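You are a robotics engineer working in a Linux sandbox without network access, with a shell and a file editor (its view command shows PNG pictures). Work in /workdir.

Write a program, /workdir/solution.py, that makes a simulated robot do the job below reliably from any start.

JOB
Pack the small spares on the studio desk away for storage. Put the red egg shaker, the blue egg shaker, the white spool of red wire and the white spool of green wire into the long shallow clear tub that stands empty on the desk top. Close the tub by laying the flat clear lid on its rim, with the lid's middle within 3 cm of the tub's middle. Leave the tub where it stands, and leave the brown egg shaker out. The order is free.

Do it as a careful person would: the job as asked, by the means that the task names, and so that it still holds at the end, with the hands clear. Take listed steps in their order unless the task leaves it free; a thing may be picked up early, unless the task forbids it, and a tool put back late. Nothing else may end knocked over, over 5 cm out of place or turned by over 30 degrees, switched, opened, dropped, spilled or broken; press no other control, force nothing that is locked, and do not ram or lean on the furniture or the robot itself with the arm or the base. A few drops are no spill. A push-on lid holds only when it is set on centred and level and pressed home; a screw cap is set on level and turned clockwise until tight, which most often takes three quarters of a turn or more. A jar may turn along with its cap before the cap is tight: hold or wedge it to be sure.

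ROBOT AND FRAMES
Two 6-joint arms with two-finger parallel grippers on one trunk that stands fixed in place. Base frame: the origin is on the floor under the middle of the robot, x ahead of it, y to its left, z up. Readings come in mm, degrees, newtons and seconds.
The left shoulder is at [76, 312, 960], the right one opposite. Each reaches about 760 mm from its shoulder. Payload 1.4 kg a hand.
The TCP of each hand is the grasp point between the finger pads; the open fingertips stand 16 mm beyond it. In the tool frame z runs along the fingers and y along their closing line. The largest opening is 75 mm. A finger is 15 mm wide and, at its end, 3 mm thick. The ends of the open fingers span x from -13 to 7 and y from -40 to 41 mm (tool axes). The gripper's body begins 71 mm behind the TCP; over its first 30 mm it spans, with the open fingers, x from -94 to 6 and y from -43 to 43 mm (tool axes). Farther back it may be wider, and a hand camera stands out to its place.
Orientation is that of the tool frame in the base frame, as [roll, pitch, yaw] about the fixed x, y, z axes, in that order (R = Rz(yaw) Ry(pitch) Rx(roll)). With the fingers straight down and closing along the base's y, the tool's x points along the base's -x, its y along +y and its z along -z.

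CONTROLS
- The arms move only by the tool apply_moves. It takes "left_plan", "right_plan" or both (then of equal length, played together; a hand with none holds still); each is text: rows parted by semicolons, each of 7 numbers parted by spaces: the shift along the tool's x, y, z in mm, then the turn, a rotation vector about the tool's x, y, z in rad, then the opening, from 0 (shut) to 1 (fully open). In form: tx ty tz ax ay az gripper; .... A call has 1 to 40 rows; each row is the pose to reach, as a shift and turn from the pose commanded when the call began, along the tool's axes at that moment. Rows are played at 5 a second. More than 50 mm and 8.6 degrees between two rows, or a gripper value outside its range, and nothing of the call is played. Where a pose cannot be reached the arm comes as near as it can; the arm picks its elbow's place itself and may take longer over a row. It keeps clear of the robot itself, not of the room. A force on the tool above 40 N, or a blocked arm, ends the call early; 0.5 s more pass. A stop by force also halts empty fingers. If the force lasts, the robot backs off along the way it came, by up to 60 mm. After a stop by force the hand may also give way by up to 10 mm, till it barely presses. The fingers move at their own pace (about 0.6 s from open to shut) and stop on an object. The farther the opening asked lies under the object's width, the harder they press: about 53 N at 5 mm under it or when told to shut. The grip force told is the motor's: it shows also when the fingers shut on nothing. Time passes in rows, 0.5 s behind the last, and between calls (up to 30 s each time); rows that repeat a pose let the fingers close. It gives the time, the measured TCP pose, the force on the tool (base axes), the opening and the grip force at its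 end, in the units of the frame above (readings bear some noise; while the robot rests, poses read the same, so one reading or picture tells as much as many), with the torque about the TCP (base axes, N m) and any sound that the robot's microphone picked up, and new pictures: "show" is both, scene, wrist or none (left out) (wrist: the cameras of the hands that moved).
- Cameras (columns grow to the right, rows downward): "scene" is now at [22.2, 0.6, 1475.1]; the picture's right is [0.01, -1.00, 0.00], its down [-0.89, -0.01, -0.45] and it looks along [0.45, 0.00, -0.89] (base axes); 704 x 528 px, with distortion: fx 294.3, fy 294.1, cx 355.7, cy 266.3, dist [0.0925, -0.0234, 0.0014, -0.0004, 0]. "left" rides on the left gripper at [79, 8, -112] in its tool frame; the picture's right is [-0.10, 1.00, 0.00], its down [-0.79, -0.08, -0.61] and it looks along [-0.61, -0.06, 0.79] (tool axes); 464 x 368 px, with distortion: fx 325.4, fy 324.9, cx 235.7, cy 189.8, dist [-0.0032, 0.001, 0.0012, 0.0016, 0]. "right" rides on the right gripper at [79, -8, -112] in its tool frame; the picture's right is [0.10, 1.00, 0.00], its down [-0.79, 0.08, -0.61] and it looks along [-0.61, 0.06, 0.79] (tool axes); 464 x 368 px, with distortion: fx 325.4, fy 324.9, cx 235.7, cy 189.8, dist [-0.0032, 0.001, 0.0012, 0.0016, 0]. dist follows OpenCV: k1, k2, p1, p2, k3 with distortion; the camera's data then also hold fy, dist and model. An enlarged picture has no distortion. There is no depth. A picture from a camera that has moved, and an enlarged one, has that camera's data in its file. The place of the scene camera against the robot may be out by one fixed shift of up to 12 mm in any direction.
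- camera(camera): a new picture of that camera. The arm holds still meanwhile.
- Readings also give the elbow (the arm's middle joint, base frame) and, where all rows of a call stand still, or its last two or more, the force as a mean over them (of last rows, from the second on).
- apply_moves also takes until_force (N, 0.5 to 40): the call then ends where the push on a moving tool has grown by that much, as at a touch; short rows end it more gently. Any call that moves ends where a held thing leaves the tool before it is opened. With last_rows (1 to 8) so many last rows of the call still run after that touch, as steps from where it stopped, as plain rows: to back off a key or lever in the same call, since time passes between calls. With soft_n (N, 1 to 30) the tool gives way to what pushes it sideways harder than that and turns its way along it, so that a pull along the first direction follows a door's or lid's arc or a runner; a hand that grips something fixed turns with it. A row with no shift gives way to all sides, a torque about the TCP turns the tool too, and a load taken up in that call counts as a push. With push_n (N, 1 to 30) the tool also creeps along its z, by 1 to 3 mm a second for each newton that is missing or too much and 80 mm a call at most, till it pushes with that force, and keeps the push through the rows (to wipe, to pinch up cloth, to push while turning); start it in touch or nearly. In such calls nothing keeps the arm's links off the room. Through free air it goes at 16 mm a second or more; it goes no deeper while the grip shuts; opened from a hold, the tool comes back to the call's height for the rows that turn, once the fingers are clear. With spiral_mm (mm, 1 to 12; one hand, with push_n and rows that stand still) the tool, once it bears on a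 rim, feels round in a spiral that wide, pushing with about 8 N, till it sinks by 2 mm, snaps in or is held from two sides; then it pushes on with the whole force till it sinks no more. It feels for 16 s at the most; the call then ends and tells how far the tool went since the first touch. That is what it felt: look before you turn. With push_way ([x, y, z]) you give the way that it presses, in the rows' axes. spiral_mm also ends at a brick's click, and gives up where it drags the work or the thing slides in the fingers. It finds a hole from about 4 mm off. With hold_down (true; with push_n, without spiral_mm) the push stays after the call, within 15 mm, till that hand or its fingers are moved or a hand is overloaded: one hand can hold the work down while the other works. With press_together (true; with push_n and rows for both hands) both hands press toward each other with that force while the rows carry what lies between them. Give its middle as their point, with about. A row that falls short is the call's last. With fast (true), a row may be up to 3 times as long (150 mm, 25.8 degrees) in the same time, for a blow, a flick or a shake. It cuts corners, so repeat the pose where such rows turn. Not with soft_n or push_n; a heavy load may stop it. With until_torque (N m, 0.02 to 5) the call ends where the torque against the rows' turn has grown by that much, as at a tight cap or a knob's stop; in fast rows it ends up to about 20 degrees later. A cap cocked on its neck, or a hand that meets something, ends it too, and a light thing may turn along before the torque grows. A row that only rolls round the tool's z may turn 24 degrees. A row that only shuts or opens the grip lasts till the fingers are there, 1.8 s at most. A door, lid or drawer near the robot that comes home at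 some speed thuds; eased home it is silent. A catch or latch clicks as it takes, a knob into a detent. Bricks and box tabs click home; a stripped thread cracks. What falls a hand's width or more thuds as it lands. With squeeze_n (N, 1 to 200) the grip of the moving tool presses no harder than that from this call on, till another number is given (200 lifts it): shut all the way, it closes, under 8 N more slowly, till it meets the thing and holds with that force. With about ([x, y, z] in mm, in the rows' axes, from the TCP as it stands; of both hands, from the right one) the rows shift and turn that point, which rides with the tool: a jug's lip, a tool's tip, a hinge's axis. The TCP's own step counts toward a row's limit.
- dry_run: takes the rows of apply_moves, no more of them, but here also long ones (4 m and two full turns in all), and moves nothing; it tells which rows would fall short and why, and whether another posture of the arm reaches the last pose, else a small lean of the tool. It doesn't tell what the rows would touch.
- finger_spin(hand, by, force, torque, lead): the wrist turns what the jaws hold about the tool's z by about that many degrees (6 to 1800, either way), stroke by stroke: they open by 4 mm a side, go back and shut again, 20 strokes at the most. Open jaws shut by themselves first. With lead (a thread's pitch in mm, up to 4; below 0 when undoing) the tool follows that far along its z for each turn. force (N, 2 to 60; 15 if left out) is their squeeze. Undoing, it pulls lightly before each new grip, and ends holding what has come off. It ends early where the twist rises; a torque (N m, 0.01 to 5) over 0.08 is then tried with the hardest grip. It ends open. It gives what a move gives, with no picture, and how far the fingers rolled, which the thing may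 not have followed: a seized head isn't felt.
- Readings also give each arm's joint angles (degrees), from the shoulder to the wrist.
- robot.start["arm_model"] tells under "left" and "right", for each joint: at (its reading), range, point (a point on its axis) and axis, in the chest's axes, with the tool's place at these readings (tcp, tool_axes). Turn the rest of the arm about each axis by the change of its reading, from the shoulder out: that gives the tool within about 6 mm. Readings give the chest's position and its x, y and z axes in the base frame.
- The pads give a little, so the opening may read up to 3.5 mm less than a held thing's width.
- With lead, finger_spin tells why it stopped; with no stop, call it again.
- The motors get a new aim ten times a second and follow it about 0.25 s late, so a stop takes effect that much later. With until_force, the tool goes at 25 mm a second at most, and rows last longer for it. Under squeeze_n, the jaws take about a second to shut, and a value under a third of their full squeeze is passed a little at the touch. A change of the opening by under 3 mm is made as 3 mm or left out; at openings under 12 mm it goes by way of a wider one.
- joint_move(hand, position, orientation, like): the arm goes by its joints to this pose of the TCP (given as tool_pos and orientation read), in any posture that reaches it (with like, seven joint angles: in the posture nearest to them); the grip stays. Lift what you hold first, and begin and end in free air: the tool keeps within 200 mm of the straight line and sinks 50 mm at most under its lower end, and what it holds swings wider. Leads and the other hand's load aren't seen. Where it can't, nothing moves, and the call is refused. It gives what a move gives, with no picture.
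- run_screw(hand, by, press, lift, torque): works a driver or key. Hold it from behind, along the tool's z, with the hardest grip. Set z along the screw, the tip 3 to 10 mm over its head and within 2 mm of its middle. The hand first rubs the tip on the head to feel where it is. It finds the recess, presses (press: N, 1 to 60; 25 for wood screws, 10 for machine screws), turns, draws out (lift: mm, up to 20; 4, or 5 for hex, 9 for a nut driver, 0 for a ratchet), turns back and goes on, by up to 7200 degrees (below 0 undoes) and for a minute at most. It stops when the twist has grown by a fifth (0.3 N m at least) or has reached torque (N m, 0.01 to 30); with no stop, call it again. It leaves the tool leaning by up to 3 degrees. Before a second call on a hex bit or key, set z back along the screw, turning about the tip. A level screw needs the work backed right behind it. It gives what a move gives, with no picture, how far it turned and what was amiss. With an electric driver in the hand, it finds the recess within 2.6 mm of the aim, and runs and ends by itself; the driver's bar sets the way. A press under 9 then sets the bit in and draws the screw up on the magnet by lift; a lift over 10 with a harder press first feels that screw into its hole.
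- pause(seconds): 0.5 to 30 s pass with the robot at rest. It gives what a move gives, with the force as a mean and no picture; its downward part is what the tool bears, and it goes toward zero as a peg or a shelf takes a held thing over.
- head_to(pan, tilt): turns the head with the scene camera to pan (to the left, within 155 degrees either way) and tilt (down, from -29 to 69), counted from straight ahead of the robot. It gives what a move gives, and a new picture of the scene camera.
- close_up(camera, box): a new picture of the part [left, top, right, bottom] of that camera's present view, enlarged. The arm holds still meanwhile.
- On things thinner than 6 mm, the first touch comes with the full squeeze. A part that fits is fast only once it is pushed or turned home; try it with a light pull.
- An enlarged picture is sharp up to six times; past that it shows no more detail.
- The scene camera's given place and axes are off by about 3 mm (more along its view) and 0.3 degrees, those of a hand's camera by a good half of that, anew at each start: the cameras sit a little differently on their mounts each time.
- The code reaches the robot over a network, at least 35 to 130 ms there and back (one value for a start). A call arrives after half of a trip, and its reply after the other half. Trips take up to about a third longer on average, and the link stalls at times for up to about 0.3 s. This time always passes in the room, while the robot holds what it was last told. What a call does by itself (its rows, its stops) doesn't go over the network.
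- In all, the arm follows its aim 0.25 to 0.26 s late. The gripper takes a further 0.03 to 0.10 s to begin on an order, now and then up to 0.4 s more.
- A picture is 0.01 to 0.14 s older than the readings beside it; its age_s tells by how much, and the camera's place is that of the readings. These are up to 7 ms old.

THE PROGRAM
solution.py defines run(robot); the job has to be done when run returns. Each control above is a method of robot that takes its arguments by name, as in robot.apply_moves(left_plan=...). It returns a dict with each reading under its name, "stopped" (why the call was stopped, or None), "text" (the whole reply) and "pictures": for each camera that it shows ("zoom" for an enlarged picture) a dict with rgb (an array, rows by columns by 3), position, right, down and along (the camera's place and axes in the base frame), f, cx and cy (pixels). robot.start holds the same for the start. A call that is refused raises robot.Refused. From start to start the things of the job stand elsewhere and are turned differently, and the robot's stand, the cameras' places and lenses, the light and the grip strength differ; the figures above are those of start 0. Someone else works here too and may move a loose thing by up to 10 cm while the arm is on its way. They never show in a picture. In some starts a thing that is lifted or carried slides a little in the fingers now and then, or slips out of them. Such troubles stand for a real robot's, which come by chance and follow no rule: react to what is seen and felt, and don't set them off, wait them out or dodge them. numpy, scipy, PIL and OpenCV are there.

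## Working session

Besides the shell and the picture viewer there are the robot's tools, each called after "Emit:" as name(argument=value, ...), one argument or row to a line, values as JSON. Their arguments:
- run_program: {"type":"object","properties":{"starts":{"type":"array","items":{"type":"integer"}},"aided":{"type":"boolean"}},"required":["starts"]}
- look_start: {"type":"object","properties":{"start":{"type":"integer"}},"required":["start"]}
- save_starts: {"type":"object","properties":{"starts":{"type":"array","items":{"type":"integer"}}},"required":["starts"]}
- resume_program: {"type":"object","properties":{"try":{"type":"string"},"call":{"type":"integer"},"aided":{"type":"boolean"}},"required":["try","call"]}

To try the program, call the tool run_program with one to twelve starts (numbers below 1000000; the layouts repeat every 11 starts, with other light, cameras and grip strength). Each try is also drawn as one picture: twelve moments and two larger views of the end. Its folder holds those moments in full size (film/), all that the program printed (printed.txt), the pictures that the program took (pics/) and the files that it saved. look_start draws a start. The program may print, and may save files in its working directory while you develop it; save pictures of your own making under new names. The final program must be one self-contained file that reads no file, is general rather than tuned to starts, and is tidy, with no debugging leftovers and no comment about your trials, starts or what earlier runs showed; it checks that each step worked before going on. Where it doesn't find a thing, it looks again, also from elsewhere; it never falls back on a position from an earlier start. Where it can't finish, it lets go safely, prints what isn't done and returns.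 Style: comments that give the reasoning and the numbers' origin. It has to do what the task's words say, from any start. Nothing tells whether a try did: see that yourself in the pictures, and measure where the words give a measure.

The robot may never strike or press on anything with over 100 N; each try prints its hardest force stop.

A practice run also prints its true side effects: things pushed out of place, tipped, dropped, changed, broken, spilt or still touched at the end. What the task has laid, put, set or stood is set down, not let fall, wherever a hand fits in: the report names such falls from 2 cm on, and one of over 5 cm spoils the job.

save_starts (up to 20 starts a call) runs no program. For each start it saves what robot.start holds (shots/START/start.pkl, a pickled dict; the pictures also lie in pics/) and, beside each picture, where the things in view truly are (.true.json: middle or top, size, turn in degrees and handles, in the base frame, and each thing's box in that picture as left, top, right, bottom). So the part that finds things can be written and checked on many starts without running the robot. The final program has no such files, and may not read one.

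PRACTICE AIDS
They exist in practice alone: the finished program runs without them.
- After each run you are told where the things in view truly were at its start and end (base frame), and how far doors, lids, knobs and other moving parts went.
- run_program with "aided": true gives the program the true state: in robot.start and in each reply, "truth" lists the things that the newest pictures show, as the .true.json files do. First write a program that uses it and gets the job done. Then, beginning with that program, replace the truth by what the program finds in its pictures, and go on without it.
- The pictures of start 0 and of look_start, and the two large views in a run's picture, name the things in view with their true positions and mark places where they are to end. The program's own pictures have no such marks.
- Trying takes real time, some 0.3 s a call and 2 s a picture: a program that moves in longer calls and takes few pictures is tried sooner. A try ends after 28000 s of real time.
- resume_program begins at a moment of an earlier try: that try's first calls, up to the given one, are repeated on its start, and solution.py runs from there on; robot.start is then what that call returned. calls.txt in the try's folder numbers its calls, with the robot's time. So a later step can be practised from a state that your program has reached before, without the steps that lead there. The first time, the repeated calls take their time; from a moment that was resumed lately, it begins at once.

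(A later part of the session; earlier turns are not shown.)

```bash
cd /workdir/dev; cat p1_core.py p2_arm.py p3_plan.py
```

```text
"""Packs two egg shakers and two wire spools into the clear tub and lays the lid on its rim.

The scene camera finds things by their known outlines; each hand's own camera guides the last
centimetres. Lengths are in mm and angles in degrees, in the base frame unless said otherwise.
"""
from collections import namedtuple
from contextlib import suppress

import cv2
import numpy as np
from scipy.optimize import least_squares
from scipy.spatial.transform import Rotation

# Measured sizes of the furniture and the things. Where they stand is always taken from pictures.
DESK = 820.0
TUB_HALF = np.array([174.0, 89.5])      # to the outer edge of the rim
TUB_FLOOR = 3.0                         # thickness
RIM = DESK + 75
LID_HALF = np.array([177.5, 92.5])
LID_THICK = 6.0
LID_ON_BOX = DESK + 50 + LID_THICK / 2  # height of its middle on the fuse box, which is 50 high
LID_ON_TUB = RIM + LID_THICK / 2
SPARES = ("red egg", "blue egg", "red spool", "green spool")
WIDTH = {"egg": 44.0, "spool": 56.0}
HEIGHT = {"egg": 56.0, "spool": 30.0}
MIDDLE = {"egg": 26.0, "spool": 15.0}   # over what it stands on; an egg's blunt end is down

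UP = np.array([0.0, 0.0, 1.0])
LEVEL = np.eye(3)
CORNERS = np.array([[1, 1], [1, -1], [-1, -1], [-1, 1]])


class Setback(Exception):
    """A step did not work out; it may be tried again after a fresh look."""


def persist(step, *arguments):
    """Runs a step that can go on from wherever it was stopped, up to three times."""
    for _ in range(2):
        with suppress(Setback):
            return step(*arguments)
    return step(*arguments)


# ---------------------------------------------------------------- geometry

def turn(axis, degrees):
    """Rotation matrices about the x (0), y (1) or z (2) axis; degrees may be an array."""
    a = np.radians(np.asarray(degrees, float))
    m = np.zeros(a.shape + (3, 3))
    i, j = (axis + 1) % 3, (axis + 2) % 3
    m[..., axis, axis] = 1
    m[..., i, i] = m[..., j, j] = np.cos(a)
    m[..., j, i], m[..., i, j] = np.sin(a), -np.sin(a)
    return m


def rotvec(matrix):
    return Rotation.from_matrix(matrix).as_rotvec()


def from_rotvec(vector):
    return Rotation.from_rotvec(vector).as_matrix()


def length(v):
    return np.linalg.norm(v, axis=-1)


def unit(v):
    return v / length(v)[..., None]


def yaw_of(axes):
    return np.degrees(np.arctan2(axes[1, 0], axes[0, 0]))


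def tilt_of(axis):
    return np.degrees(np.arccos(min(abs(axis[2]), 1.0)))


def at_height(point, z):
    return np.r_[point[:2], z]


def grid(*ranges):
    return [g.ravel() for g in np.meshgrid(*ranges, indexing="ij")]


def frame_about(z, near_y=LEVEL[1]):
    x = unit(np.cross(near_y, z))
    return np.c_[x, np.cross(z, x), z]


def leaning(heading, lean):
    """Tool axes with the fingers down, their tips swung by lean toward heading, closing level."""
    return turn(2, heading) @ turn(1, 180 - np.asarray(lean, float))


class Camera:
    """One picture, with the model that maps between its pixels and the base frame."""

    def __init__(self, picture, shift=0.0):
        # The slight blur takes out the grain.
        self.rgb = cv2.GaussianBlur(np.array(picture["rgb"], np.float32), (0, 0), 0.9)
        self.position = np.array(picture["position"], float) + shift
        self.axes = np.array([picture["right"], picture["down"], picture["along"]], float).T
        self.focal = np.array([picture["f"], picture.get("fy", picture["f"])], float)
        self.centre = np.array([picture["cx"], picture["cy"]], float)
        self.dist = np.array(picture.get("dist", np.zeros(5)), float)

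    def project(self, points):
        local = (np.asarray(points, float) - self.position) @ self.axes
        x, y = np.moveaxis(local[..., :2] / np.maximum(local[..., 2:], 1.0), -1, 0)
        k1, k2, p1, p2, k3 = self.dist
        r2 = x * x + y * y
        held = np.minimum(r2, 4.0)  # far outside the picture the polynomial would fold back
        radial = 1 + held * (k1 + held * (k2 + held * k3))
        u = x * radial + 2 * p1 * x * y + p2 * (held + 2 * np.minimum(x * x, 4.0))
        v = y * radial + 2 * p2 * x * y + p1 * (held + 2 * np.minimum(y * y, 4.0))
        return np.stack([u, v], -1) * self.focal + self.centre

    def rays(self, pixels):
        flat = (np.asarray(pixels, float).reshape(-1, 1, 2) - self.centre) / self.focal
        flat = cv2.undistortPoints(flat, np.eye(3), self.dist).reshape(-1, 2)
        return unit(np.c_[flat, np.ones(len(flat))] @ self.axes.T)

    def slide(self, point, z):
        """The point at height z on the same line of sight."""
        ray = point - self.position
        return self.position + ray * (z - self.position[2]) / ray[2]

    def sample(self, image, points):
        """Values of image (of the picture's size) where points appear; NaN outside of it."""
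        pixels = np.clip(self.project(points), -1e4, 1e4).astype(np.float32)
        values = cv2.remap(image, pixels.reshape(-1, pixels.shape[-2], 2), None, cv2.INTER_LINEAR,
                           borderValue=(np.nan,) * 4)
        return values.reshape(pixels.shape[:-1] + image.shape[2:])


# ---------------------------------------------------------------- the arms

# Link lengths and joint ranges follow robot.start["arm_model"]. The joints are: base turn, shoulder,
# elbow, wrist pitch, wrist yaw, roll. The elbow is kept 3 mm short of full stretch, where it could flip.
UPPER_ARM, FOREARM, WRIST_LINK, SHOULDER_OUT = 264.0, 252.2, 73.8, 20.0
ELBOW_BEND = 13.8  # the elbow's reading when the arm is stretched
TCP_TO_WRIST = np.array([-44.0, 0.0, -166.5])
JOINT_LOW = np.array([-140.0, -87.5, 26.0, -87.5, -87.5, -117.5])
JOINT_HIGH = np.array([140.0, 117.5, 174.5, 87.5, 87.5, 117.5])
FRICTION = np.array([0.25, 0.85, 0.5, 0.4, 0.3, 0.25])  # measured: by so much each joint trails its command
FULL_OPENING = 75.0
# Over the rim: a held egg hangs 30 below the TCP, which may be 20 lower than read; 30 are left.
CRUISE = RIM + 80


def hand_shape(opening, side):
    """The hand as balls (x, y, z, radius) in the tool frame."""
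    balls = []
    for back in np.linspace(0, 1, 11):  # wedge-shaped fingers, 80 long
        for x in np.linspace(7, -13 - 81 * back, 3 + int(4 * back)):
            for y in (opening / 2, opening / 2 + 3 + 25 * back):
                balls += [(x, y, 16 - 80 * back, 0), (x, -y, 16 - 80 * back, 0)]
    balls += [(x, y, -80, 9) for x in np.linspace(-88, 0, 6) for y in np.linspace(-35, 35, 5)]  # body
    balls += [(-44, 0, z, 30) for z in np.linspace(-110, -240, 6)]  # wrist
    balls += [(x, side * 6, -118, 6) for x in np.linspace(-10, 75, 10)]  # the camera's stalk
    balls.append((86, side * 8, -120, 16))  # camera
    return np.array(balls, float)


def placed(balls, position, axes):
    """Balls given in the tool frame, carried to one or many poses of the tool: (centres, radii)."""
    return balls[:, :3] @ np.swapaxes(axes, -1, -2) + np.asarray(position)[..., None, :], balls[:, 3]


def eased(count):
    """Shares of the way, row by row, that start and end gently; the largest step is 1.5 / count."""
    s = np.arange(1, count + 1) / count
    return s * s * (3 - 2 * s)


def straight(start, goal):
    """A path, which is a function of 0..1, from one pose (position, axes) to another."""
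    swing = rotvec(goal[1] @ start[1].T)
    return lambda s: (start[0] + s * (goal[0] - start[0]), from_rotvec(s * swing) @ start[1])


class Arm:
    """Moves one arm to poses in the base frame.

    Rows count from the commanded pose, which the robot does not tell, so it is kept in aim; that
    holds as long as every command is within reach. The soft joints are commanded beyond their
    goals: by their friction, the way they move, and by a trim for the load.
    """

    def __init__(self, robot, name):
        self.robot, self.name = robot, name
        self.side = 1 if name == "left" else -1
        points = np.array(robot.start["arm_model"][name]["point"]) + robot.start["chest position"]
        self.base = at_height(points[0], points[1, 2])
        self.read(robot.start)
        self.aim = self.position, self.axes, min(self.opening, FULL_OPENING)
        self.friction, self.trim, self.way = FRICTION, np.zeros(6), np.zeros(6)

    def read(self, reply):
        self.position = np.array(reply[self.name + "_tool_pos"], float)
        self.axes = Rotation.from_euler("xyz", reply[self.name + "_orientation"], degrees=True).as_matrix()
        self.opening = reply[self.name + "_opening"]

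    def look(self):
        return Camera(self.robot.camera(camera=self.name)["pictures"][self.name])

    def solve(self, position, axes):
        """Joint angles for tool poses, and by how many mm the arm is too short for them."""
        wrist = position + axes @ TCP_TO_WRIST - self.base
        heading = np.degrees(np.arctan2(wrist[..., 1], wrist[..., 0]))
        m = turn(2, -heading) @ axes
        pitch = np.arctan2(m[..., 0, 2], m[..., 2, 2]) % (2 * np.pi)
        out = length(wrist[..., :2]) - SHOULDER_OUT - WRIST_LINK * np.sin(pitch)
        high = wrist[..., 2] - WRIST_LINK * np.cos(pitch)
        span = np.hypot(out, high)
        cosine = (span**2 - UPPER_ARM**2 - FOREARM**2) / (2 * UPPER_ARM * FOREARM)
        bend = np.maximum(np.arccos(np.clip(cosine, -1, 1)), np.radians(JOINT_LOW[2] - ELBOW_BEND))
        across, along = FOREARM * np.sin(bend), UPPER_ARM + FOREARM * np.cos(bend)
        shoulder = np.degrees(np.arctan2(out, high) - np.arctan2(across, along))
        elbow = np.degrees(bend) + ELBOW_BEND
        q = np.stack([heading, shoulder, elbow, np.degrees(pitch) - shoulder - elbow,
                      -np.degrees(np.arcsin(np.clip(m[..., 1, 2], -1, 1))),
                      np.degrees(np.arctan2(m[..., 1, 0], m[..., 1, 1]))], -1)
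        return q, span - np.hypot(across, along)

    def joints(self, position, axes):
        return self.solve(position, axes)[0]

    def spare(self, position, axes):
        """How many degrees the joints keep from the nearest limit at these poses; negative out of reach."""
        q, short = self.solve(position, axes)
        return np.minimum(q - JOINT_LOW, JOINT_HIGH - q).min(-1) - short

    def pose(self, q):
        """The tool's position and axes at these joint angles."""
        pitches = np.radians([q[1], q[1] + q[2] - ELBOW_BEND, q[1:4].sum()])
        links = np.array([UPPER_ARM, FOREARM, WRIST_LINK])
        wrist = turn(2, q[0]) @ [SHOULDER_OUT + links @ np.sin(pitches), 0, links @ np.cos(pitches)]
        axes = turn(2, q[0]) @ turn(1, q[1:4].sum()) @ turn(0, q[4]) @ turn(2, q[5])
        return self.base + wrist - axes @ TCP_TO_WRIST, axes

    def heading_to(self, points):
        out = points - self.base
        return np.degrees(np.arctan2(out[..., 1], out[..., 0]))

    def within_reach(self, position, axes):
        """The axes, swung outward no more than it takes to reach the position with 2 degrees to spare."""
        swing = np.arange(60.0)
        swung = from_rotvec(np.radians(swing)[:, None] * unit(np.cross(position - self.base, UP))) @ axes
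        return swung[np.argmax(np.minimum(self.spare(position, swung), 2) - 0.2 * swing)]

    def by_joints(self, start, goal):
        """A path on which the joints turn evenly, except that the TCP does not sag on the way."""
        a, b = self.joints(*start), self.joints(*goal)

        def path(s):
            position, axes = self.pose(a + s * (b - a))
            return at_height(position, max(position[2], start[0][2] + s * (goal[0][2] - start[0][2]))), axes
        return path

    def follow(self, path, step, opening=None, **options):
        """Runs along a path by about step mm a row at the most, and takes the opening on the way."""
        opening = self.aim[2] if opening is None else opening
        positions, axes = map(np.array, zip(*map(path, np.linspace(0, 1, 21))))
        q = self.joints(positions, axes)
        # A degree counts as 5 mm: near full stretch the elbow swings fast for little way, and overshoots.
        distance = 20 * max(length(np.diff(positions, axis=0)).max(), 5 * np.abs(np.diff(q, axis=0)).max())
        rows, last = [], q[0]
        for s in eased(int(1.5 * distance / step) + 2):
            now = self.joints(*path(s))
            self.way, last = np.clip(self.way + (now - last) / 0.1, -1, 1), now  # turns over within 0.2 degrees
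            command = np.clip(now + self.trim + self.friction * self.way, JOINT_LOW, JOINT_HIGH)
            rows.append((*self.pose(command), self.aim[2] + s * (opening - self.aim[2])))
        self.play(rows, **options)

    def move(self, position, axes, step, far=False, **options):
        """Moves straight to the pose, or if it is far, by the joints."""
        route = self.by_joints if far else straight
        self.follow(route((self.position, self.axes), (position, self.within_reach(position, axes))), step, **options)

    def reach(self, position, axes, step, tolerance, **options):
        """A move that ends in free air, and is topped up till the readings agree with the goal."""
        axes = self.within_reach(position, axes)
        self.move(position, axes, step, **options)
        for _ in range(2):
            if length(self.position - position) < tolerance:
                break
            # One miss cannot tell friction from load, so each gets half the blame.
            miss = self.joints(position, axes) - self.joints(self.position, self.axes)
            friction = np.clip(self.friction + miss * self.way / 2, 0.6 * FRICTION, 1.5 * FRICTION)
            self.trim = np.clip(self.trim + miss - (friction - self.friction) * self.way, -4, 4)
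            self.friction = friction
            self.move(position, axes, 10)

    def shift(self, by, step):
        self.move(self.position + by, self.axes, step)

    def rise(self):
        """Straight up to cruising height. The first 40 mm keep the lean, as the hand may be between things."""
        for z in (min(self.position[2] + 40, CRUISE), CRUISE):
            if self.position[2] < z - 8:
                self.reach(at_height(self.position, z), self.axes, 20, tolerance=12)

    def park(self):
        """Swings the arm out to its own side, high over the desk and out of the scene camera's way."""
        self.trim = np.zeros(6)
        position, axes = self.pose(np.array([self.side * 70.0, -12, 105, 62, 0, 0]))
        self.move(position, axes, 40, far=True, opening=FULL_OPENING)
        # This is a command in the base frame, so aim is exact again.
        self.read(self.robot.joint_move(hand=self.name, position=position.tolist(), like=[-70, -12, 0, 105, 62, 90, 0],
                                        orientation=Rotation.from_matrix(axes).as_euler("xyz", degrees=True).tolist()))
        self.aim = position, axes, FULL_OPENING

    def grip(self, opening, rows=3, **options):
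        self.play([(*self.aim[:2], opening)] * rows, **options)

    def play(self, aims, **options):
        """Plays (position, axes, opening) after one another; a stop is a Setback."""
        rows = []
        for last, aim in zip([self.aim, *aims], aims):
            # Steps are split to stay under a row's limits, 50 mm and 0.15 rad.
            count = int(max(length(aim[0] - last[0]) / 48, length(rotvec(aim[1] @ last[1].T)) / 0.145)) + 1
            rows += [(*straight(last, aim)((i + 1) / count), aim[2]) for i in range(count)]
        for first in range(0, len(rows), 40):
            part, (origin, frame, _) = rows[first:first + 40], self.aim
            numbers = [(*((position - origin) @ frame), *rotvec(frame.T @ axes), opening / FULL_OPENING)
                       for position, axes, opening in part]
            plan = "; ".join(" ".join(f"{v:.4f}" for v in row) for row in numbers)
            reply = self.robot.apply_moves(**{self.name + "_plan": plan}, **options)
            self.read(reply)
            self.aim = part[-1]
            if reply["stopped"]:
                self.aim = self.position, self.axes, self.aim[2]  # a stop puts the command where the tool is
                raise Setback(f"the {self.name} arm was {reply['stopped']}")


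# ---------------------------------------------------------------- what stands on the desk

class Block:
    """A block with rounded corners that rises from the desk to top; distances are negative inside."""

    def __init__(self, centre, yaw, half, top, rounding=0.0):
        self.centre, self.yaw, self.half = np.array(centre[:2], float), yaw, np.array(half, float)
        self.axes, self.top, self.rounding = turn(2, yaw), top, rounding

    def local(self, points):
        return (points[..., :2] - self.centre) @ self.axes[:2, :2]

    def world(self, local, z):
        xy = np.asarray(local, float) @ self.axes[:2, :2].T + self.centre
        return np.concatenate([xy, np.full(xy.shape[:-1] + (1,), float(z))], -1)

    def outside(self, points):
        over = np.abs(self.local(points)) - self.half + self.rounding
        return length(np.maximum(over, 0)) + np.minimum(over.max(-1), 0) - self.rounding

    def beside(self, points):
        return self.outside(points)

    def distance(self, points):
        beside, above = self.beside(points), points[..., 2] - self.top
        return np.hypot(np.maximum(beside, 0), np.maximum(above, 0)) + np.minimum(np.maximum(beside, above), 0)


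class Tub(Block):
    """Its x runs along it to the robot's left, its y toward the robot. Only the walls are in the way."""

    def __init__(self, centre, yaw):
        super().__init__(centre, yaw % 180, TUB_HALF, RIM, rounding=18)

    def beside(self, points):
        out = self.outside(points)
        # The walls' inner face lies 8 mm inside the rim's edge at the top, 16 mm at the floor.
        return np.maximum(out, -out - np.interp(points[..., 2], [DESK, RIM], [16, 8]))


def rest_height(kind, axis):
    """How far the middle of an egg or a spool lies over its lowest point."""
    parts = abs(axis[2]) * MIDDLE[kind], length(axis[:2]) * WIDTH[kind] / 2
    return np.hypot(*parts) if kind == "egg" else sum(parts)


class Thing(Block):
    """An egg or a spool, by its name in SPARES; axis is the one about which it is round."""

    def __init__(self, name, middle, axis=UP):
        self.name, self.middle, self.axis = name, middle, axis
        self.colour, self.kind = name.split()
        self.width, self.rest = WIDTH[self.kind], rest_height(self.kind, axis)
        radius = self.width / 2 + 5 * length(axis[:2])  # lying, either kind takes up about 5 mm more
        super().__init__(middle, 0, (radius, radius), DESK + TUB_FLOOR + max(HEIGHT[self.kind], 2 * self.rest), radius)


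def clearance(balls, position, axes, obstacles):
    """The least gap between the hand and the obstacles or the desk, which only the fingertips may near."""
    centres, radii = placed(balls, position, axes)
    room = (centres[..., 2] - radii - DESK)[..., balls[:, 2] < -30].min(-1)
    for obstacle in obstacles:
        room = np.minimum(room, (obstacle.distance(centres) - radii).min(-1))
    return room


# ---------------------------------------------------------------- planning the spares

# Straight down, an arm reaches only about 510 mm from its base, so the hand mostly has to lean.
# Its camera then hangs low behind the fingers and needs room, too.
LEANS = np.arange(5.0, 51.0, 5.0)
PADS = np.array([-5.0, 0.0, 0.0])  # the middle of the finger pads, in the tool frame
STAND_OFFS = (75.0, 35.0, 0.0)     # where the hand looks on its way in
LOOSE = 13.0                       # an opening this much over a thing's width is clear of it
Pick = namedtuple("Pick", "score axes lean opening room")
Place = namedtuple("Place", "score middle axes lean swing room")
Plan = namedtuple("Plan", "score thing arm pick place")


def grasp_position(thing, middle, axes):
    """The TCP for a grip by the middle, but at least 23 mm up, so that the fingertips clear the desk."""
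    return middle + max(23 - thing.rest, 0) * UP - axes @ PADS


def way_out(axes):
    """Mostly back along the fingers, which keeps the thing in the hand camera's view; a little upward."""
    return unit(UP - 2 * axes[..., 2])


def roominess(room):
    """Scores a gap: each millimetre counts the more, the fewer there are. Errors are about 7 mm."""
    return -30 * np.exp(-np.maximum(room, -30) / 7)


def ease(spare, swing):
    """Scores a posture: away from the joints' limits, and with the wrist fairly straight."""
    return 0.3 * np.minimum(spare, 12) - 0.01 * np.abs(swing)


def plan_picks(arm, thing, obstacles, failed):
    """For each lean at which the arm reaches the thing, the best Pick, unlike the Plans that have failed."""
    picks = []
    for lean in LEANS:
        swing = np.arange(-100, 101, 10.0)
        axes = leaning(arm.heading_to(thing.middle) + swing, lean)
        positions = grasp_position(thing, thing.middle, axes)
        spare = np.minimum(arm.spare(positions, axes), arm.spare(positions + 30 * UP, axes))
        merit = ease(spare, swing) - 0.03 * lean
        merit += 0.01 * arm.side * thing.centre[1]       # the arm on the thing's side need not cross the tub
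        merit -= 20 * np.abs(axes[..., 1] @ thing.axis)  # a lying thing is taken by its waist
        for plan in failed:
            if length(plan.thing.middle - thing.middle) < 15:
                merit -= 6 * (length(rotvec(axes @ plan.pick.axes.T)) < np.radians(18))
        options = []
        for opening in (min(thing.width + 22, FULL_OPENING), thing.width + LOOSE):
            hand, back = hand_shape(opening, arm.side), way_out(axes)
            room = np.min([clearance(hand, positions + off * back, axes, obstacles) for off in STAND_OFFS], axis=0)
            score = merit + roominess(room) + 0.3 * (opening - thing.width)
            options += [Pick(score[i], axes[i], lean, opening, room[i]) for i in np.flatnonzero(spare > 3)]
        picks += best(options)
    return picks


def plan_places(arm, thing, tub, obstacles):
    """Places on a grid over the tub's floor, at every lean and swing that the arm reaches."""
    along, across, swing, lean = grid(np.arange(-120, 121, 15.0), (-36, -18, 0, 18, 36), np.arange(-60, 61, 15.0), LEANS)
    middles = tub.world(np.c_[along, across], DESK + TUB_FLOOR + thing.rest)
    axes = leaning(arm.heading_to(middles) + swing, lean)
    positions = grasp_position(thing, middles, axes)
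    spare = arm.spare(positions, axes)
    room = np.min([o.beside(middles) for o in [tub, *obstacles]], axis=0) - thing.width / 2
    ok = np.flatnonzero((spare > 3) & (room > 3))
    hand = hand_shape(thing.width + LOOSE, arm.side)
    room[ok] = np.minimum(room[ok], clearance(hand, positions[ok], axes[ok], [tub, *obstacles]))
    score = roominess(room) + ease(spare, swing)
    return [Place(score[i], middles[i], axes[i], lean[i], swing[i], room[i]) for i in ok if room[i] > 0]


def best(options, count=1):
    return sorted(options, key=lambda option: -option.score)[:count]


def plan_moves(arm, thing, picks, tub, obstacles):
    """Plans that join the picks to places, the best three for each spot in the tub.

    Set down at the lean it was taken with, a thing stays upright; up to 20 degrees off it still
    settles gently, a spool more surely than an egg.
    """
    cost, spots = 0.3 if thing.kind == "egg" else 0.1, {}
    for place in plan_places(arm, thing, tub, obstacles) if picks else ():
        spots.setdefault((*place.middle, round(place.swing / 45)), []).extend(
            Plan(pick.score + place.score - cost * abs(pick.lean - place.lean), thing, arm, pick, place)
            for pick in picks if abs(pick.lean - place.lean) <= 20)
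    return [plan for plans in spots.values() for plan in best(plans)]


def gaps_between(earlier, later):
    """For each pair of plans, the gap that the earlier thing leaves to the later thing and its hand."""
    first, second = earlier[0].thing, later[0].thing
    spots = np.array([plan.place.middle for plan in earlier])
    gaps = []
    for _, _, arm, _, place in later:
        centres, radii = placed(hand_shape(second.width + LOOSE, arm.side),
                                grasp_position(second, place.middle, place.axes), place.axes)
        # Moving the hand one way is the same as moving the earlier thing the other way, to its spot.
        hand = (first.distance(centres - (spots - first.middle)[:, None] * [1, 1, 0]) - radii).min(-1)
        gaps.append(np.minimum(hand, length(spots - place.middle) - (first.width + second.width) / 2))
    return np.transpose(gaps)


def plan_packing(arms, loose, tub, obstacles, failed):
    """A Plan for each loose thing that can be reached, in order, with the places chosen together.

    Near things go first, as they stand where the hand has to be for far ones.
    """
    loose = sorted(loose, key=lambda thing: min(length(thing.centre - arm.base[:2]) for arm in arms))
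    choices, sets, totals = [], np.zeros((1, 0), int), np.zeros(1)
    for i, thing in reversed(list(enumerate(loose))):
        plans = []
        for arm in arms:
            picks = plan_picks(arm, thing, [tub, *obstacles, *loose[i + 1:]], failed)
            plans += plan_moves(arm, thing, picks, tub, obstacles)
        if not plans:
            continue
        # Each of this thing's plans is joined to each set of plans for the later ones; the best sets stay.
        plans = best(plans, 200)
        joined = totals + np.array([plan.score for plan in plans])[:, None]
        for later, chosen in zip(choices, sets.T):
            joined += roominess(gaps_between(plans, later))[:, chosen]
        own, others = np.unravel_index(np.argsort(-joined, axis=None)[:4000], joined.shape)
        choices, sets, totals = [plans, *choices], np.c_[own, sets[others]], joined[own, others]
    return [plans[i] for plans, i in zip(choices, sets[0])]
```

```bash
cd /workdir/dev; cat p4_see.py p5_eyes.py
```

```text
# ---------------------------------------------------------------- finding things in pictures

Fit = namedtuple("Fit", "share centre axes")  # share: how much of the outline was seen, 0 to 1


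def haze(camera):
    """Clear plastic lays a blue-grey veil over what is behind it: more blue, also against the red."""
    return np.dstack([camera.rgb[..., 2], camera.rgb[..., 2] - 0.6 * camera.rgb[..., 0]])


def whiteness(camera):
    return camera.rgb.min(-1, keepdims=True)


def straight_edge(a, b, count, inward):
    return [(*point, *inward, 0) for point in np.linspace(a, b, count)]


def round_edge(radius, count, inward):
    return [(radius * np.cos(a), radius * np.sin(a), 0, -inward * np.cos(a), -inward * np.sin(a), 0)
            for a in np.arange(count) * 2 * np.pi / count]


class Outline:
    """Edge points of a known shape, each with the direction in which all channels of a feature rise.

    contrast is the rise, in grey levels, at which an edge counts in full.
    """

    def __init__(self, edges, feature, contrast):
        edges = np.array(edges, float)
        self.points, self.inward = edges[:, :3], edges[:, 3:]
        self.feature, self.contrast = feature, contrast

    def sweep(self, camera, centre, axes, span, yaws=(0,), cell=2.0, keep_off=()):
        """The best Fit among all shifts within span, and the given turns, in the shape's own plane."""
        image, gap = self.feature(camera), 1.5 * cell
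        half = np.ceil(np.broadcast_to(span, 2) / cell).astype(int)
        pad = int(length(self.points[:, :2]).max() / cell) + 3
        flat = centre + np.dstack(np.meshgrid(*[np.arange(-h - pad, h + pad + 1) * cell for h in half],
                                              indexing="ij")) @ axes[:, :2].T
        planes = {z: np.moveaxis(camera.sample(image, flat + z * axes[:, 2]), -1, 0).copy()
                  for z in set(self.points[:, 2])}
        centres = flat[pad:-pad, pad:-pad]
        allowed = np.ones(centres.shape[:2], bool)
        for block in keep_off:
            allowed &= block.outside(centres) > 0

        def at(point):
            i, j = np.round(point[:2] / cell).astype(int) + pad
            return planes[point[2]][:, i:i + centres.shape[0], j:j + centres.shape[1]]

        fits = []
        for spin in turn(2, yaws):
            # Capping each point's rise keeps a few bright edges from outvoting a whole faint outline.
            total = allowed * sum(np.fmin(np.fmax((at(p + gap * n) - at(p - gap * n)).min(0), 0), self.contrast)
                                  for p, n in zip(self.points @ spin.T, self.inward @ spin.T))
            peak = np.unravel_index(np.argmax(cv2.GaussianBlur(total, (0, 0), 0.8)), total.shape)
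            fits.append(Fit(total[peak] / self.contrast / len(self.points), centres[peak], axes @ spin))
        return max(fits, key=lambda fit: fit.share)

    def refine(self, camera, start, play, windows=(7, 4, 2.5)):
        """Draws a Fit to the nearest edges, which are sought in ever narrower windows.

        play is how far it may be off along and about the shape's own axes; 0 holds that part fixed.
        """
        image, play, change = self.feature(camera), np.array(play, float), np.zeros(6)

        def posed(change):
            step = change * play
            return start.centre + start.axes @ step[:3], start.axes @ from_rotvec(np.radians(step[3:]))

        for window in windows:
            centre, axes = posed(change)
            points, inward = centre + self.points @ axes.T, self.inward @ axes.T
            along = np.cross(inward, axes[:, 2])
            offsets = np.arange(-window - 1, window + 1.1, 0.25)
            strip = points[:, None] + offsets[:, None] * inward[:, None]
            profile = np.mean([camera.sample(image, strip + s * along[:, None]) for s in (-1.5, 0, 1.5)], axis=0)
            rise = np.nan_to_num((profile[:, 8:] - profile[:, :-8]).min(-1))  # over 2 mm
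            seen = rise.max(1) > 0.3 * self.contrast
            if seen.sum() < 8:
                return Fit(0.0, centre, axes)
            # An edge that is seen fixes a plane through the camera, in which its point has to lie.
            edge = points + offsets[4:-4][rise.argmax(1), None] * inward
            normal = unit(np.cross(edge - camera.position, along))[seen]

            def misses(change):
                centre, axes = posed(change)
                return np.r_[((centre + self.points[seen] @ axes.T - camera.position) * normal).sum(1), 0.5 * change]

            result = least_squares(misses, change, loss="cauchy", f_scale=window / 5)
            change = result.x
        return Fit((np.abs(result.fun[:-6]) < 1.0).sum() / len(seen), *posed(change))


def tub_outline(count):
    """As seen from the robot: the far and the two short sides of the rim, and the foot of the near wall."""
    (a, b), foot = TUB_HALF, DESK - RIM
    return Outline(straight_edge((28 - a, -b, 0), (a - 28, -b, 0), 2 * count, (0, 1))
                   + straight_edge((a, 24 - b, 0), (a, b - 24, 0), count, (-1, 0))
                   + straight_edge((-a, 24 - b, 0), (-a, b - 24, 0), count, (1, 0))
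                   + straight_edge((38 - a, b - 14, foot), (a - 38, b - 14, foot), count, (0, -1)), haze, 14)


def lid_outline(counts, eye=(0, 0), feature=haze, contrast=14):
    """About the lid's middle, x along it, with counts points on each (short, long) side.

    A side that faces the eye, which is given in the same axes, ends at its lower edge.
    """
    edges = []
    for axis, sign in ((0, 1), (0, -1), (1, 1), (1, -1)):
        out, along = sign * LEVEL[axis], LEVEL[1 - axis] * (LID_HALF[1 - axis] - 6)
        faces_eye = sign * eye[axis] > LID_HALF[axis]
        # The veil fades over the bevelled last millimetre.
        middle = out * (LID_HALF[axis] - 1.2) + UP * LID_THICK * (-0.5 if faces_eye else 0.5)
        edges += straight_edge(middle - along, middle + along, counts[axis], -out[:2])
    return Outline(edges, feature, contrast)


def tint(camera, colour, evening):
    """How much of an egg's or a wire's colour a pixel has; evening, 0 to 1, evens out light and shade."""
    red, green, blue = np.split(camera.rgb, 3, axis=-1)
    amounts = {"red": red - 2 * green + np.minimum(blue, green + 12),  # wood is red, too, but with much green
               "green": green - red, "blue": blue - red}
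    return amounts[colour] * (100 / (camera.rgb.max(-1, keepdims=True) + 10))**evening


# Profiles as (radius, height over the middle), fitted to pictures.
EGG_PROFILE = [(21 * np.cos(a) * (1 - 0.12 * np.sin(a)), 29 * np.sin(a) + 2) for a in np.radians(range(-90, 91, 9))]
FLANGE_R, CORE_R, CORE_H = 28.0, 21.7, 11.5
LYING = list(turn(2, range(0, 360, 15))[:, :, 0])  # axes of a thing that has fallen over


def silhouette(profile, axis, distance):
    """A body that is round about axis, as a polygon across the line of sight, which runs along z."""
    ring = turn(2, range(0, 360, 6))[:, :, 0]
    points = np.concatenate([radius * ring + height * UP for radius, height in profile]) @ frame_about(axis).T
    return cv2.convexHull(np.float32(points[:, :2] * distance / (distance + points[:, 2:])))[:, 0]


def polygon_edges(polygon, inward, in_front=()):
    """Edges every 4 mm round a polygon, save where others are in front of it."""
    run = np.r_[0, np.cumsum(length(np.diff(polygon, axis=0, append=polygon[:1])))]
    before, points, after = (np.transpose([np.interp(np.arange(0, run[-1], 4) + s, run[:-1], v, period=run[-1])
                                           for v in polygon.T]) for s in (-1, 0, 1))
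    return [(x, y, 0, -inward * dy, inward * dx, 0) for (x, y), (dx, dy) in zip(points, unit(after - before))
            if all(cv2.pointPolygonTest(other, (x, y), True) < -1.5 for other in in_front)]


def round_outline(kind, axis, distance, image):
    if kind == "egg":
        return Outline(polygon_edges(silhouette(EGG_PROFILE, axis, distance), 1), lambda camera: image, 8)
    axis = axis if axis[2] < 0 else -axis  # toward the camera
    near, core, far = (silhouette([(radius, z) for z in heights], axis, distance) for radius, heights in
                       ((FLANGE_R, (15, CORE_H)), (CORE_R, (CORE_H, -CORE_H)), (FLANGE_R, (-CORE_H, -15))))
    edges = polygon_edges(near, 1) + polygon_edges(core, -1, [near]) + polygon_edges(far, 1, [near, core])
    return Outline(edges, lambda camera: image, 20)


def find_round(camera, thing, span, depth, other_axes=()):
    """The thing within span of its middle across the line of sight, and within depth along it: (share, Thing).

    Its distance comes from its size. The other axes are tried only if its own fits badly.
    """
    image = tint(camera, thing.colour, 0.5)
    if thing.kind == "spool":  # the flanges are brighter than the desk, the wire darker
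        image = whiteness(camera) - np.maximum(image, 0)

    def match(axis):
        middle = thing.middle
        # A spool's outline changes with the side it is seen from, so it is drawn anew where it was found.
        for across, along in ((span, depth), (6, 8)):
            sight, distance = unit(middle - camera.position), length(middle - camera.position)
            frame = frame_about(sight, camera.axes[:, 1])
            outline = round_outline(thing.kind, axis @ frame, distance, image)
            fit = max((outline.sweep(camera, middle + off * sight, frame, across, cell=1.0)
                       for off in np.linspace(-along, along, 2 + int(50 * along / distance))), key=lambda f: f.share)
            fit = outline.refine(camera, fit, (5, 5, 0.1 * distance, 0, 0, 0), (2.5, 2))
            middle = fit.centre
        return fit.share, Thing(thing.name, middle, axis)

    share, found = match(thing.axis)
    others = [match(axis) for axis in other_axes] if share < 0.75 else []
    return max([(share, found), *others], key=lambda pair: pair[0] + 0.15 * (pair[1] is found))


def colour_patches(camera, colour):
    """Where things would stand that show as patches of that colour, of a size that may be an egg's."""
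    image, middles = tint(camera, colour, 1)[..., 0], []
    for level in (40, 20):  # per cent of the brightness; behind clear plastic the colours are paler
        mask = cv2.morphologyEx((image > level).astype(np.uint8), cv2.MORPH_OPEN, np.ones((5, 5), np.uint8))
        _, _, stats, pixels = cv2.connectedComponentsWithStats(mask)
        for area, ray in zip(stats[1:, cv2.CC_STAT_AREA], camera.rays(pixels)[1:]):
            middle = camera.slide(camera.position + ray, DESK + MIDDLE["egg"])
            area = area * ((middle - camera.position) @ camera.axes[:, 2] / camera.focal[0])**2
            if ray[2] < -0.2 and 400 < area < 4000 and all(length(middle - other) > 8 for other in middles):
                middles.append(middle)  # a whole egg shows 1500 to 1900 square mm
    return middles


FLANGE = Outline(round_edge(28.0, 32, 1) + round_edge(7.3, 10, -1), whiteness, 30)  # a spool's top, with its hole


def wire_colour(camera, middle):
    """The colour of the wire under a spool's top flange, on the side that faces the camera."""
    toward = unit((camera.position - middle) * [1, 1, 0])
    points = middle - 3 * UP + 22 * turn(2, np.linspace(-40, 40, 9)) @ toward
    red, green, _ = np.median(np.nan_to_num(camera.sample(camera.rgb, points)), axis=0)
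    return "red" if red > 1.12 * green else "green"


def find_spools(camera, centre, span):
    """Up to two spools that stand within span of centre, by their tops: (share, Thing)."""
    found = []
    for _ in range(2):
        taken = [Block(thing.centre, 0, (45, 45), 0, 45) for _, thing in found]
        fit = FLANGE.sweep(camera, at_height(centre, DESK + HEIGHT["spool"]), LEVEL, span, cell=1.5, keep_off=taken)
        fit = FLANGE.refine(camera, fit, (5, 5, 0, 0, 0, 0), (4, 3, 2))
        if fit.share < 0.6:
            break
        middle = fit.centre - MIDDLE["spool"] * UP
        found.append((fit.share, Thing(wire_colour(camera, middle) + " spool", middle)))
    return found


# ---------------------------------------------------------------- the scene camera

HEAD_POSES = ((0, 52), (25, 44), (-25, 44), (0, 64))  # (pan, tilt); the first has the desk in the middle
# The part of the desk that the arms reach, as two overlapping halves: (middle, half size).
SEARCH_AREAS = (((570, 300), (190, 330)), ((570, -250), (190, 330)))


class Scene:
    """What the scene camera knows: the tub, the lid and the spares."""

    def __init__(self, robot):
        self.robot, self.head, self.view = robot, None, None
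        self.shift = np.zeros(3)  # the camera is up to 12 mm from where it is said to be
        self.shifts = []
        self.tub, self.lid, self.spares = None, None, {}
        self.missing = set(SPARES)  # not seen in the last look

    def face(self, head):
        if head != self.head:
            self.head, self.view = head, self.robot.head_to(pan=head[0], tilt=head[1])["pictures"]["scene"]

    def box(self, centre, half, z, yaw=0.0):
        """The part of the picture, 4 by 3, that shows a level rectangle."""
        pixels = Camera(self.view, self.shift).project(Block(centre, yaw, half, z).world(CORNERS * half, z))
        size = np.array(self.view["rgb"].shape[1::-1]) - 1.0
        reach = size / 2 * min((np.ptp(pixels, axis=0) / size).max(), 1.0)
        middle = np.clip((pixels.min(0) + pixels.max(0)) / 2, reach, size - reach)
        return [int(v) for v in (*(middle - reach), *(middle + reach))]

    def close_up(self, box):
        return Camera(self.robot.close_up(camera="scene", box=box)["pictures"]["zoom"], self.shift)

    def search(self, look):
        """Tries look() from one pose of the head after another, and tells whether it succeeded."""
        found = any(self.face(head) or look() for head in HEAD_POSES)
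        self.face(HEAD_POSES[0])
        return found

    def learn(self, miss):
        """Takes in by how much a hand found a thing beside the place that this camera gave."""
        self.shifts.append(self.shift[:2] + miss[:2])

    def survey(self):
        """A fresh look at the tub and the lid; the arms have to be parked."""
        if self.shifts:  # the added zero halves the weight of the first, single measurement
            self.shift[:2] = np.median([np.zeros(2), *self.shifts], axis=0)
        packed, before = self.packed(), self.tub
        if not self.search(self.find_tub):
            raise Setback("the tub is not to be seen")
        for thing in packed:  # they go where the tub goes
            middle = self.tub.world(before.local(thing.middle), thing.middle[2])
            self.spares[thing.name] = Thing(thing.name, middle, thing.axis)
        if not self.search(self.find_lid):
            self.lid = None

    def find_tub(self):
        tub = self.tub and self.tub_again(0.7)
        if tub is None:
            camera = self.close_up(self.box((585, 0), (205, 560), RIM))
            fit = tub_outline(6).sweep(camera, np.array([585, 0, RIM]), LEVEL, (170, 400), range(45, 136, 2), cell=3)
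            camera = self.close_up(self.box(fit.centre, TUB_HALF + 40, RIM, yaw_of(fit.axes)))
            fit = tub_outline(16).refine(camera, fit, (10, 10, 10, 0, 0, 3))
            if fit.share < 0.6 or abs(fit.centre[2] - RIM) > 30:
                return False
            # The rim's apparent size gives its height; what that misses by is the camera's error in height.
            self.shift[2] += RIM - fit.centre[2]
            tub = Tub(fit.centre, yaw_of(fit.axes))
        self.tub = tub
        return True

    def tub_again(self, least):
        """The Tub within 110 mm of where it was, if that share of its outline shows, or None."""
        camera = self.close_up(self.box(self.tub.centre, TUB_HALF + 110, RIM, self.tub.yaw))
        fit = tub_outline(8).sweep(camera, at_height(self.tub.centre, RIM), self.tub.axes, 110, range(-14, 15, 2))
        fit = tub_outline(16).refine(camera, fit, (10, 10, 0, 0, 0, 3))
        return Tub(fit.centre, yaw_of(fit.axes)) if fit.share >= least else None

    def find_lid(self):
        """Seeks the lid where it was last seen, then on either side of the tub, turned any way."""
        lid = self.lid and self.lid_again(15, 0.6)
        off_tub = [Block(self.tub.centre, self.tub.yaw, TUB_HALF / 2, RIM)]
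        for centre in ((585, -330), (585, 330)):
            if lid is None:
                camera = self.close_up(self.box(centre, (365, 490), LID_ON_BOX))
                rough = lid_outline((5, 10)).sweep(camera, at_height(centre, LID_ON_BOX), LEVEL, (205, 330),
                                                   range(-90, 90, 3), cell=3, keep_off=off_tub)
                lid = self.lid_near(rough, 0.6)
        self.lid = lid or self.lid
        return lid is not None

    def lid_again(self, leeway, least):
        lid = self.lid_near(self.lid, least)
        return lid if lid and length(lid.centre - self.lid.centre) < leeway else None

    def lid_near(self, rough, least):
        """The Fit of the lid on its box, near a rough one, if that share of its outline shows, or None."""
        camera = self.close_up(self.box(rough.centre, LID_HALF + 50, LID_ON_BOX, yaw_of(rough.axes)))
        eye = (camera.position - rough.centre) @ rough.axes
        # The long sides fit anywhere along them, so the faint short ones get more points and a fine search.
        fit = lid_outline((20, 10), eye, contrast=8).sweep(camera, rough.centre, rough.axes, (60, 15), range(-3, 4), 1)
        fit = lid_outline((14, 28), eye).refine(camera, fit, (10, 10, 2, 0, 0, 3))
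        return fit if fit.share > least else None

    def note_spares(self, camera, centre, span):
        """Notes the spares that a picture shows within span of centre, unless they have just been seen."""
        seen = find_spools(camera, centre, span)
        for name in sorted(self.missing - {thing.name for _, thing in seen}):
            for middle in colour_patches(camera, name.split()[0]):
                if (np.abs(middle[:2] - centre) < span).all():
                    share, thing = find_round(camera, Thing(name, middle), 20, 40, LYING)
                    # Other coloured things reach 0.57. Where a thing was put, the wall may veil its outline.
                    put_here = name in self.spares and length(thing.centre - self.spares[name].centre) < 25
                    if share > 0.65 or put_here:
                        seen.append((share + put_here, thing))
        for _, thing in sorted(seen, key=lambda pair: -pair[0]):
            if thing.name in self.missing:
                z = DESK + thing.rest
                middle = camera.slide(thing.middle, z)
                if self.tub.outside(middle) < 0:
                    middle = camera.slide(middle, z + TUB_FLOOR)
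                self.spares[thing.name] = Thing(thing.name, middle, thing.axis)
                self.missing.remove(thing.name)

    def list_spares(self):
        """Looks over the desk and tells whether all spares were seen. Packed ones keep their place, seen or not."""
        self.spares, self.missing = {thing.name: thing for thing in self.packed()}, set(SPARES)
        for centre, span in SEARCH_AREAS:
            self.note_spares(self.close_up(self.box(centre, span, DESK)), centre, span)
        return not self.missing

    def packed(self):
        return [thing for thing in self.spares.values() if self.tub.outside(thing.middle) < -15]

    def loose(self):
        return [thing for thing in self.spares.values() if thing not in self.packed()]

    def obstacles(self):
        if self.lid is None:
            return self.packed()
        top = self.lid.centre[2] + LID_THICK / 2
        return [Block(self.lid.centre, yaw_of(self.lid.axes), LID_HALF, top), *self.packed()]
```

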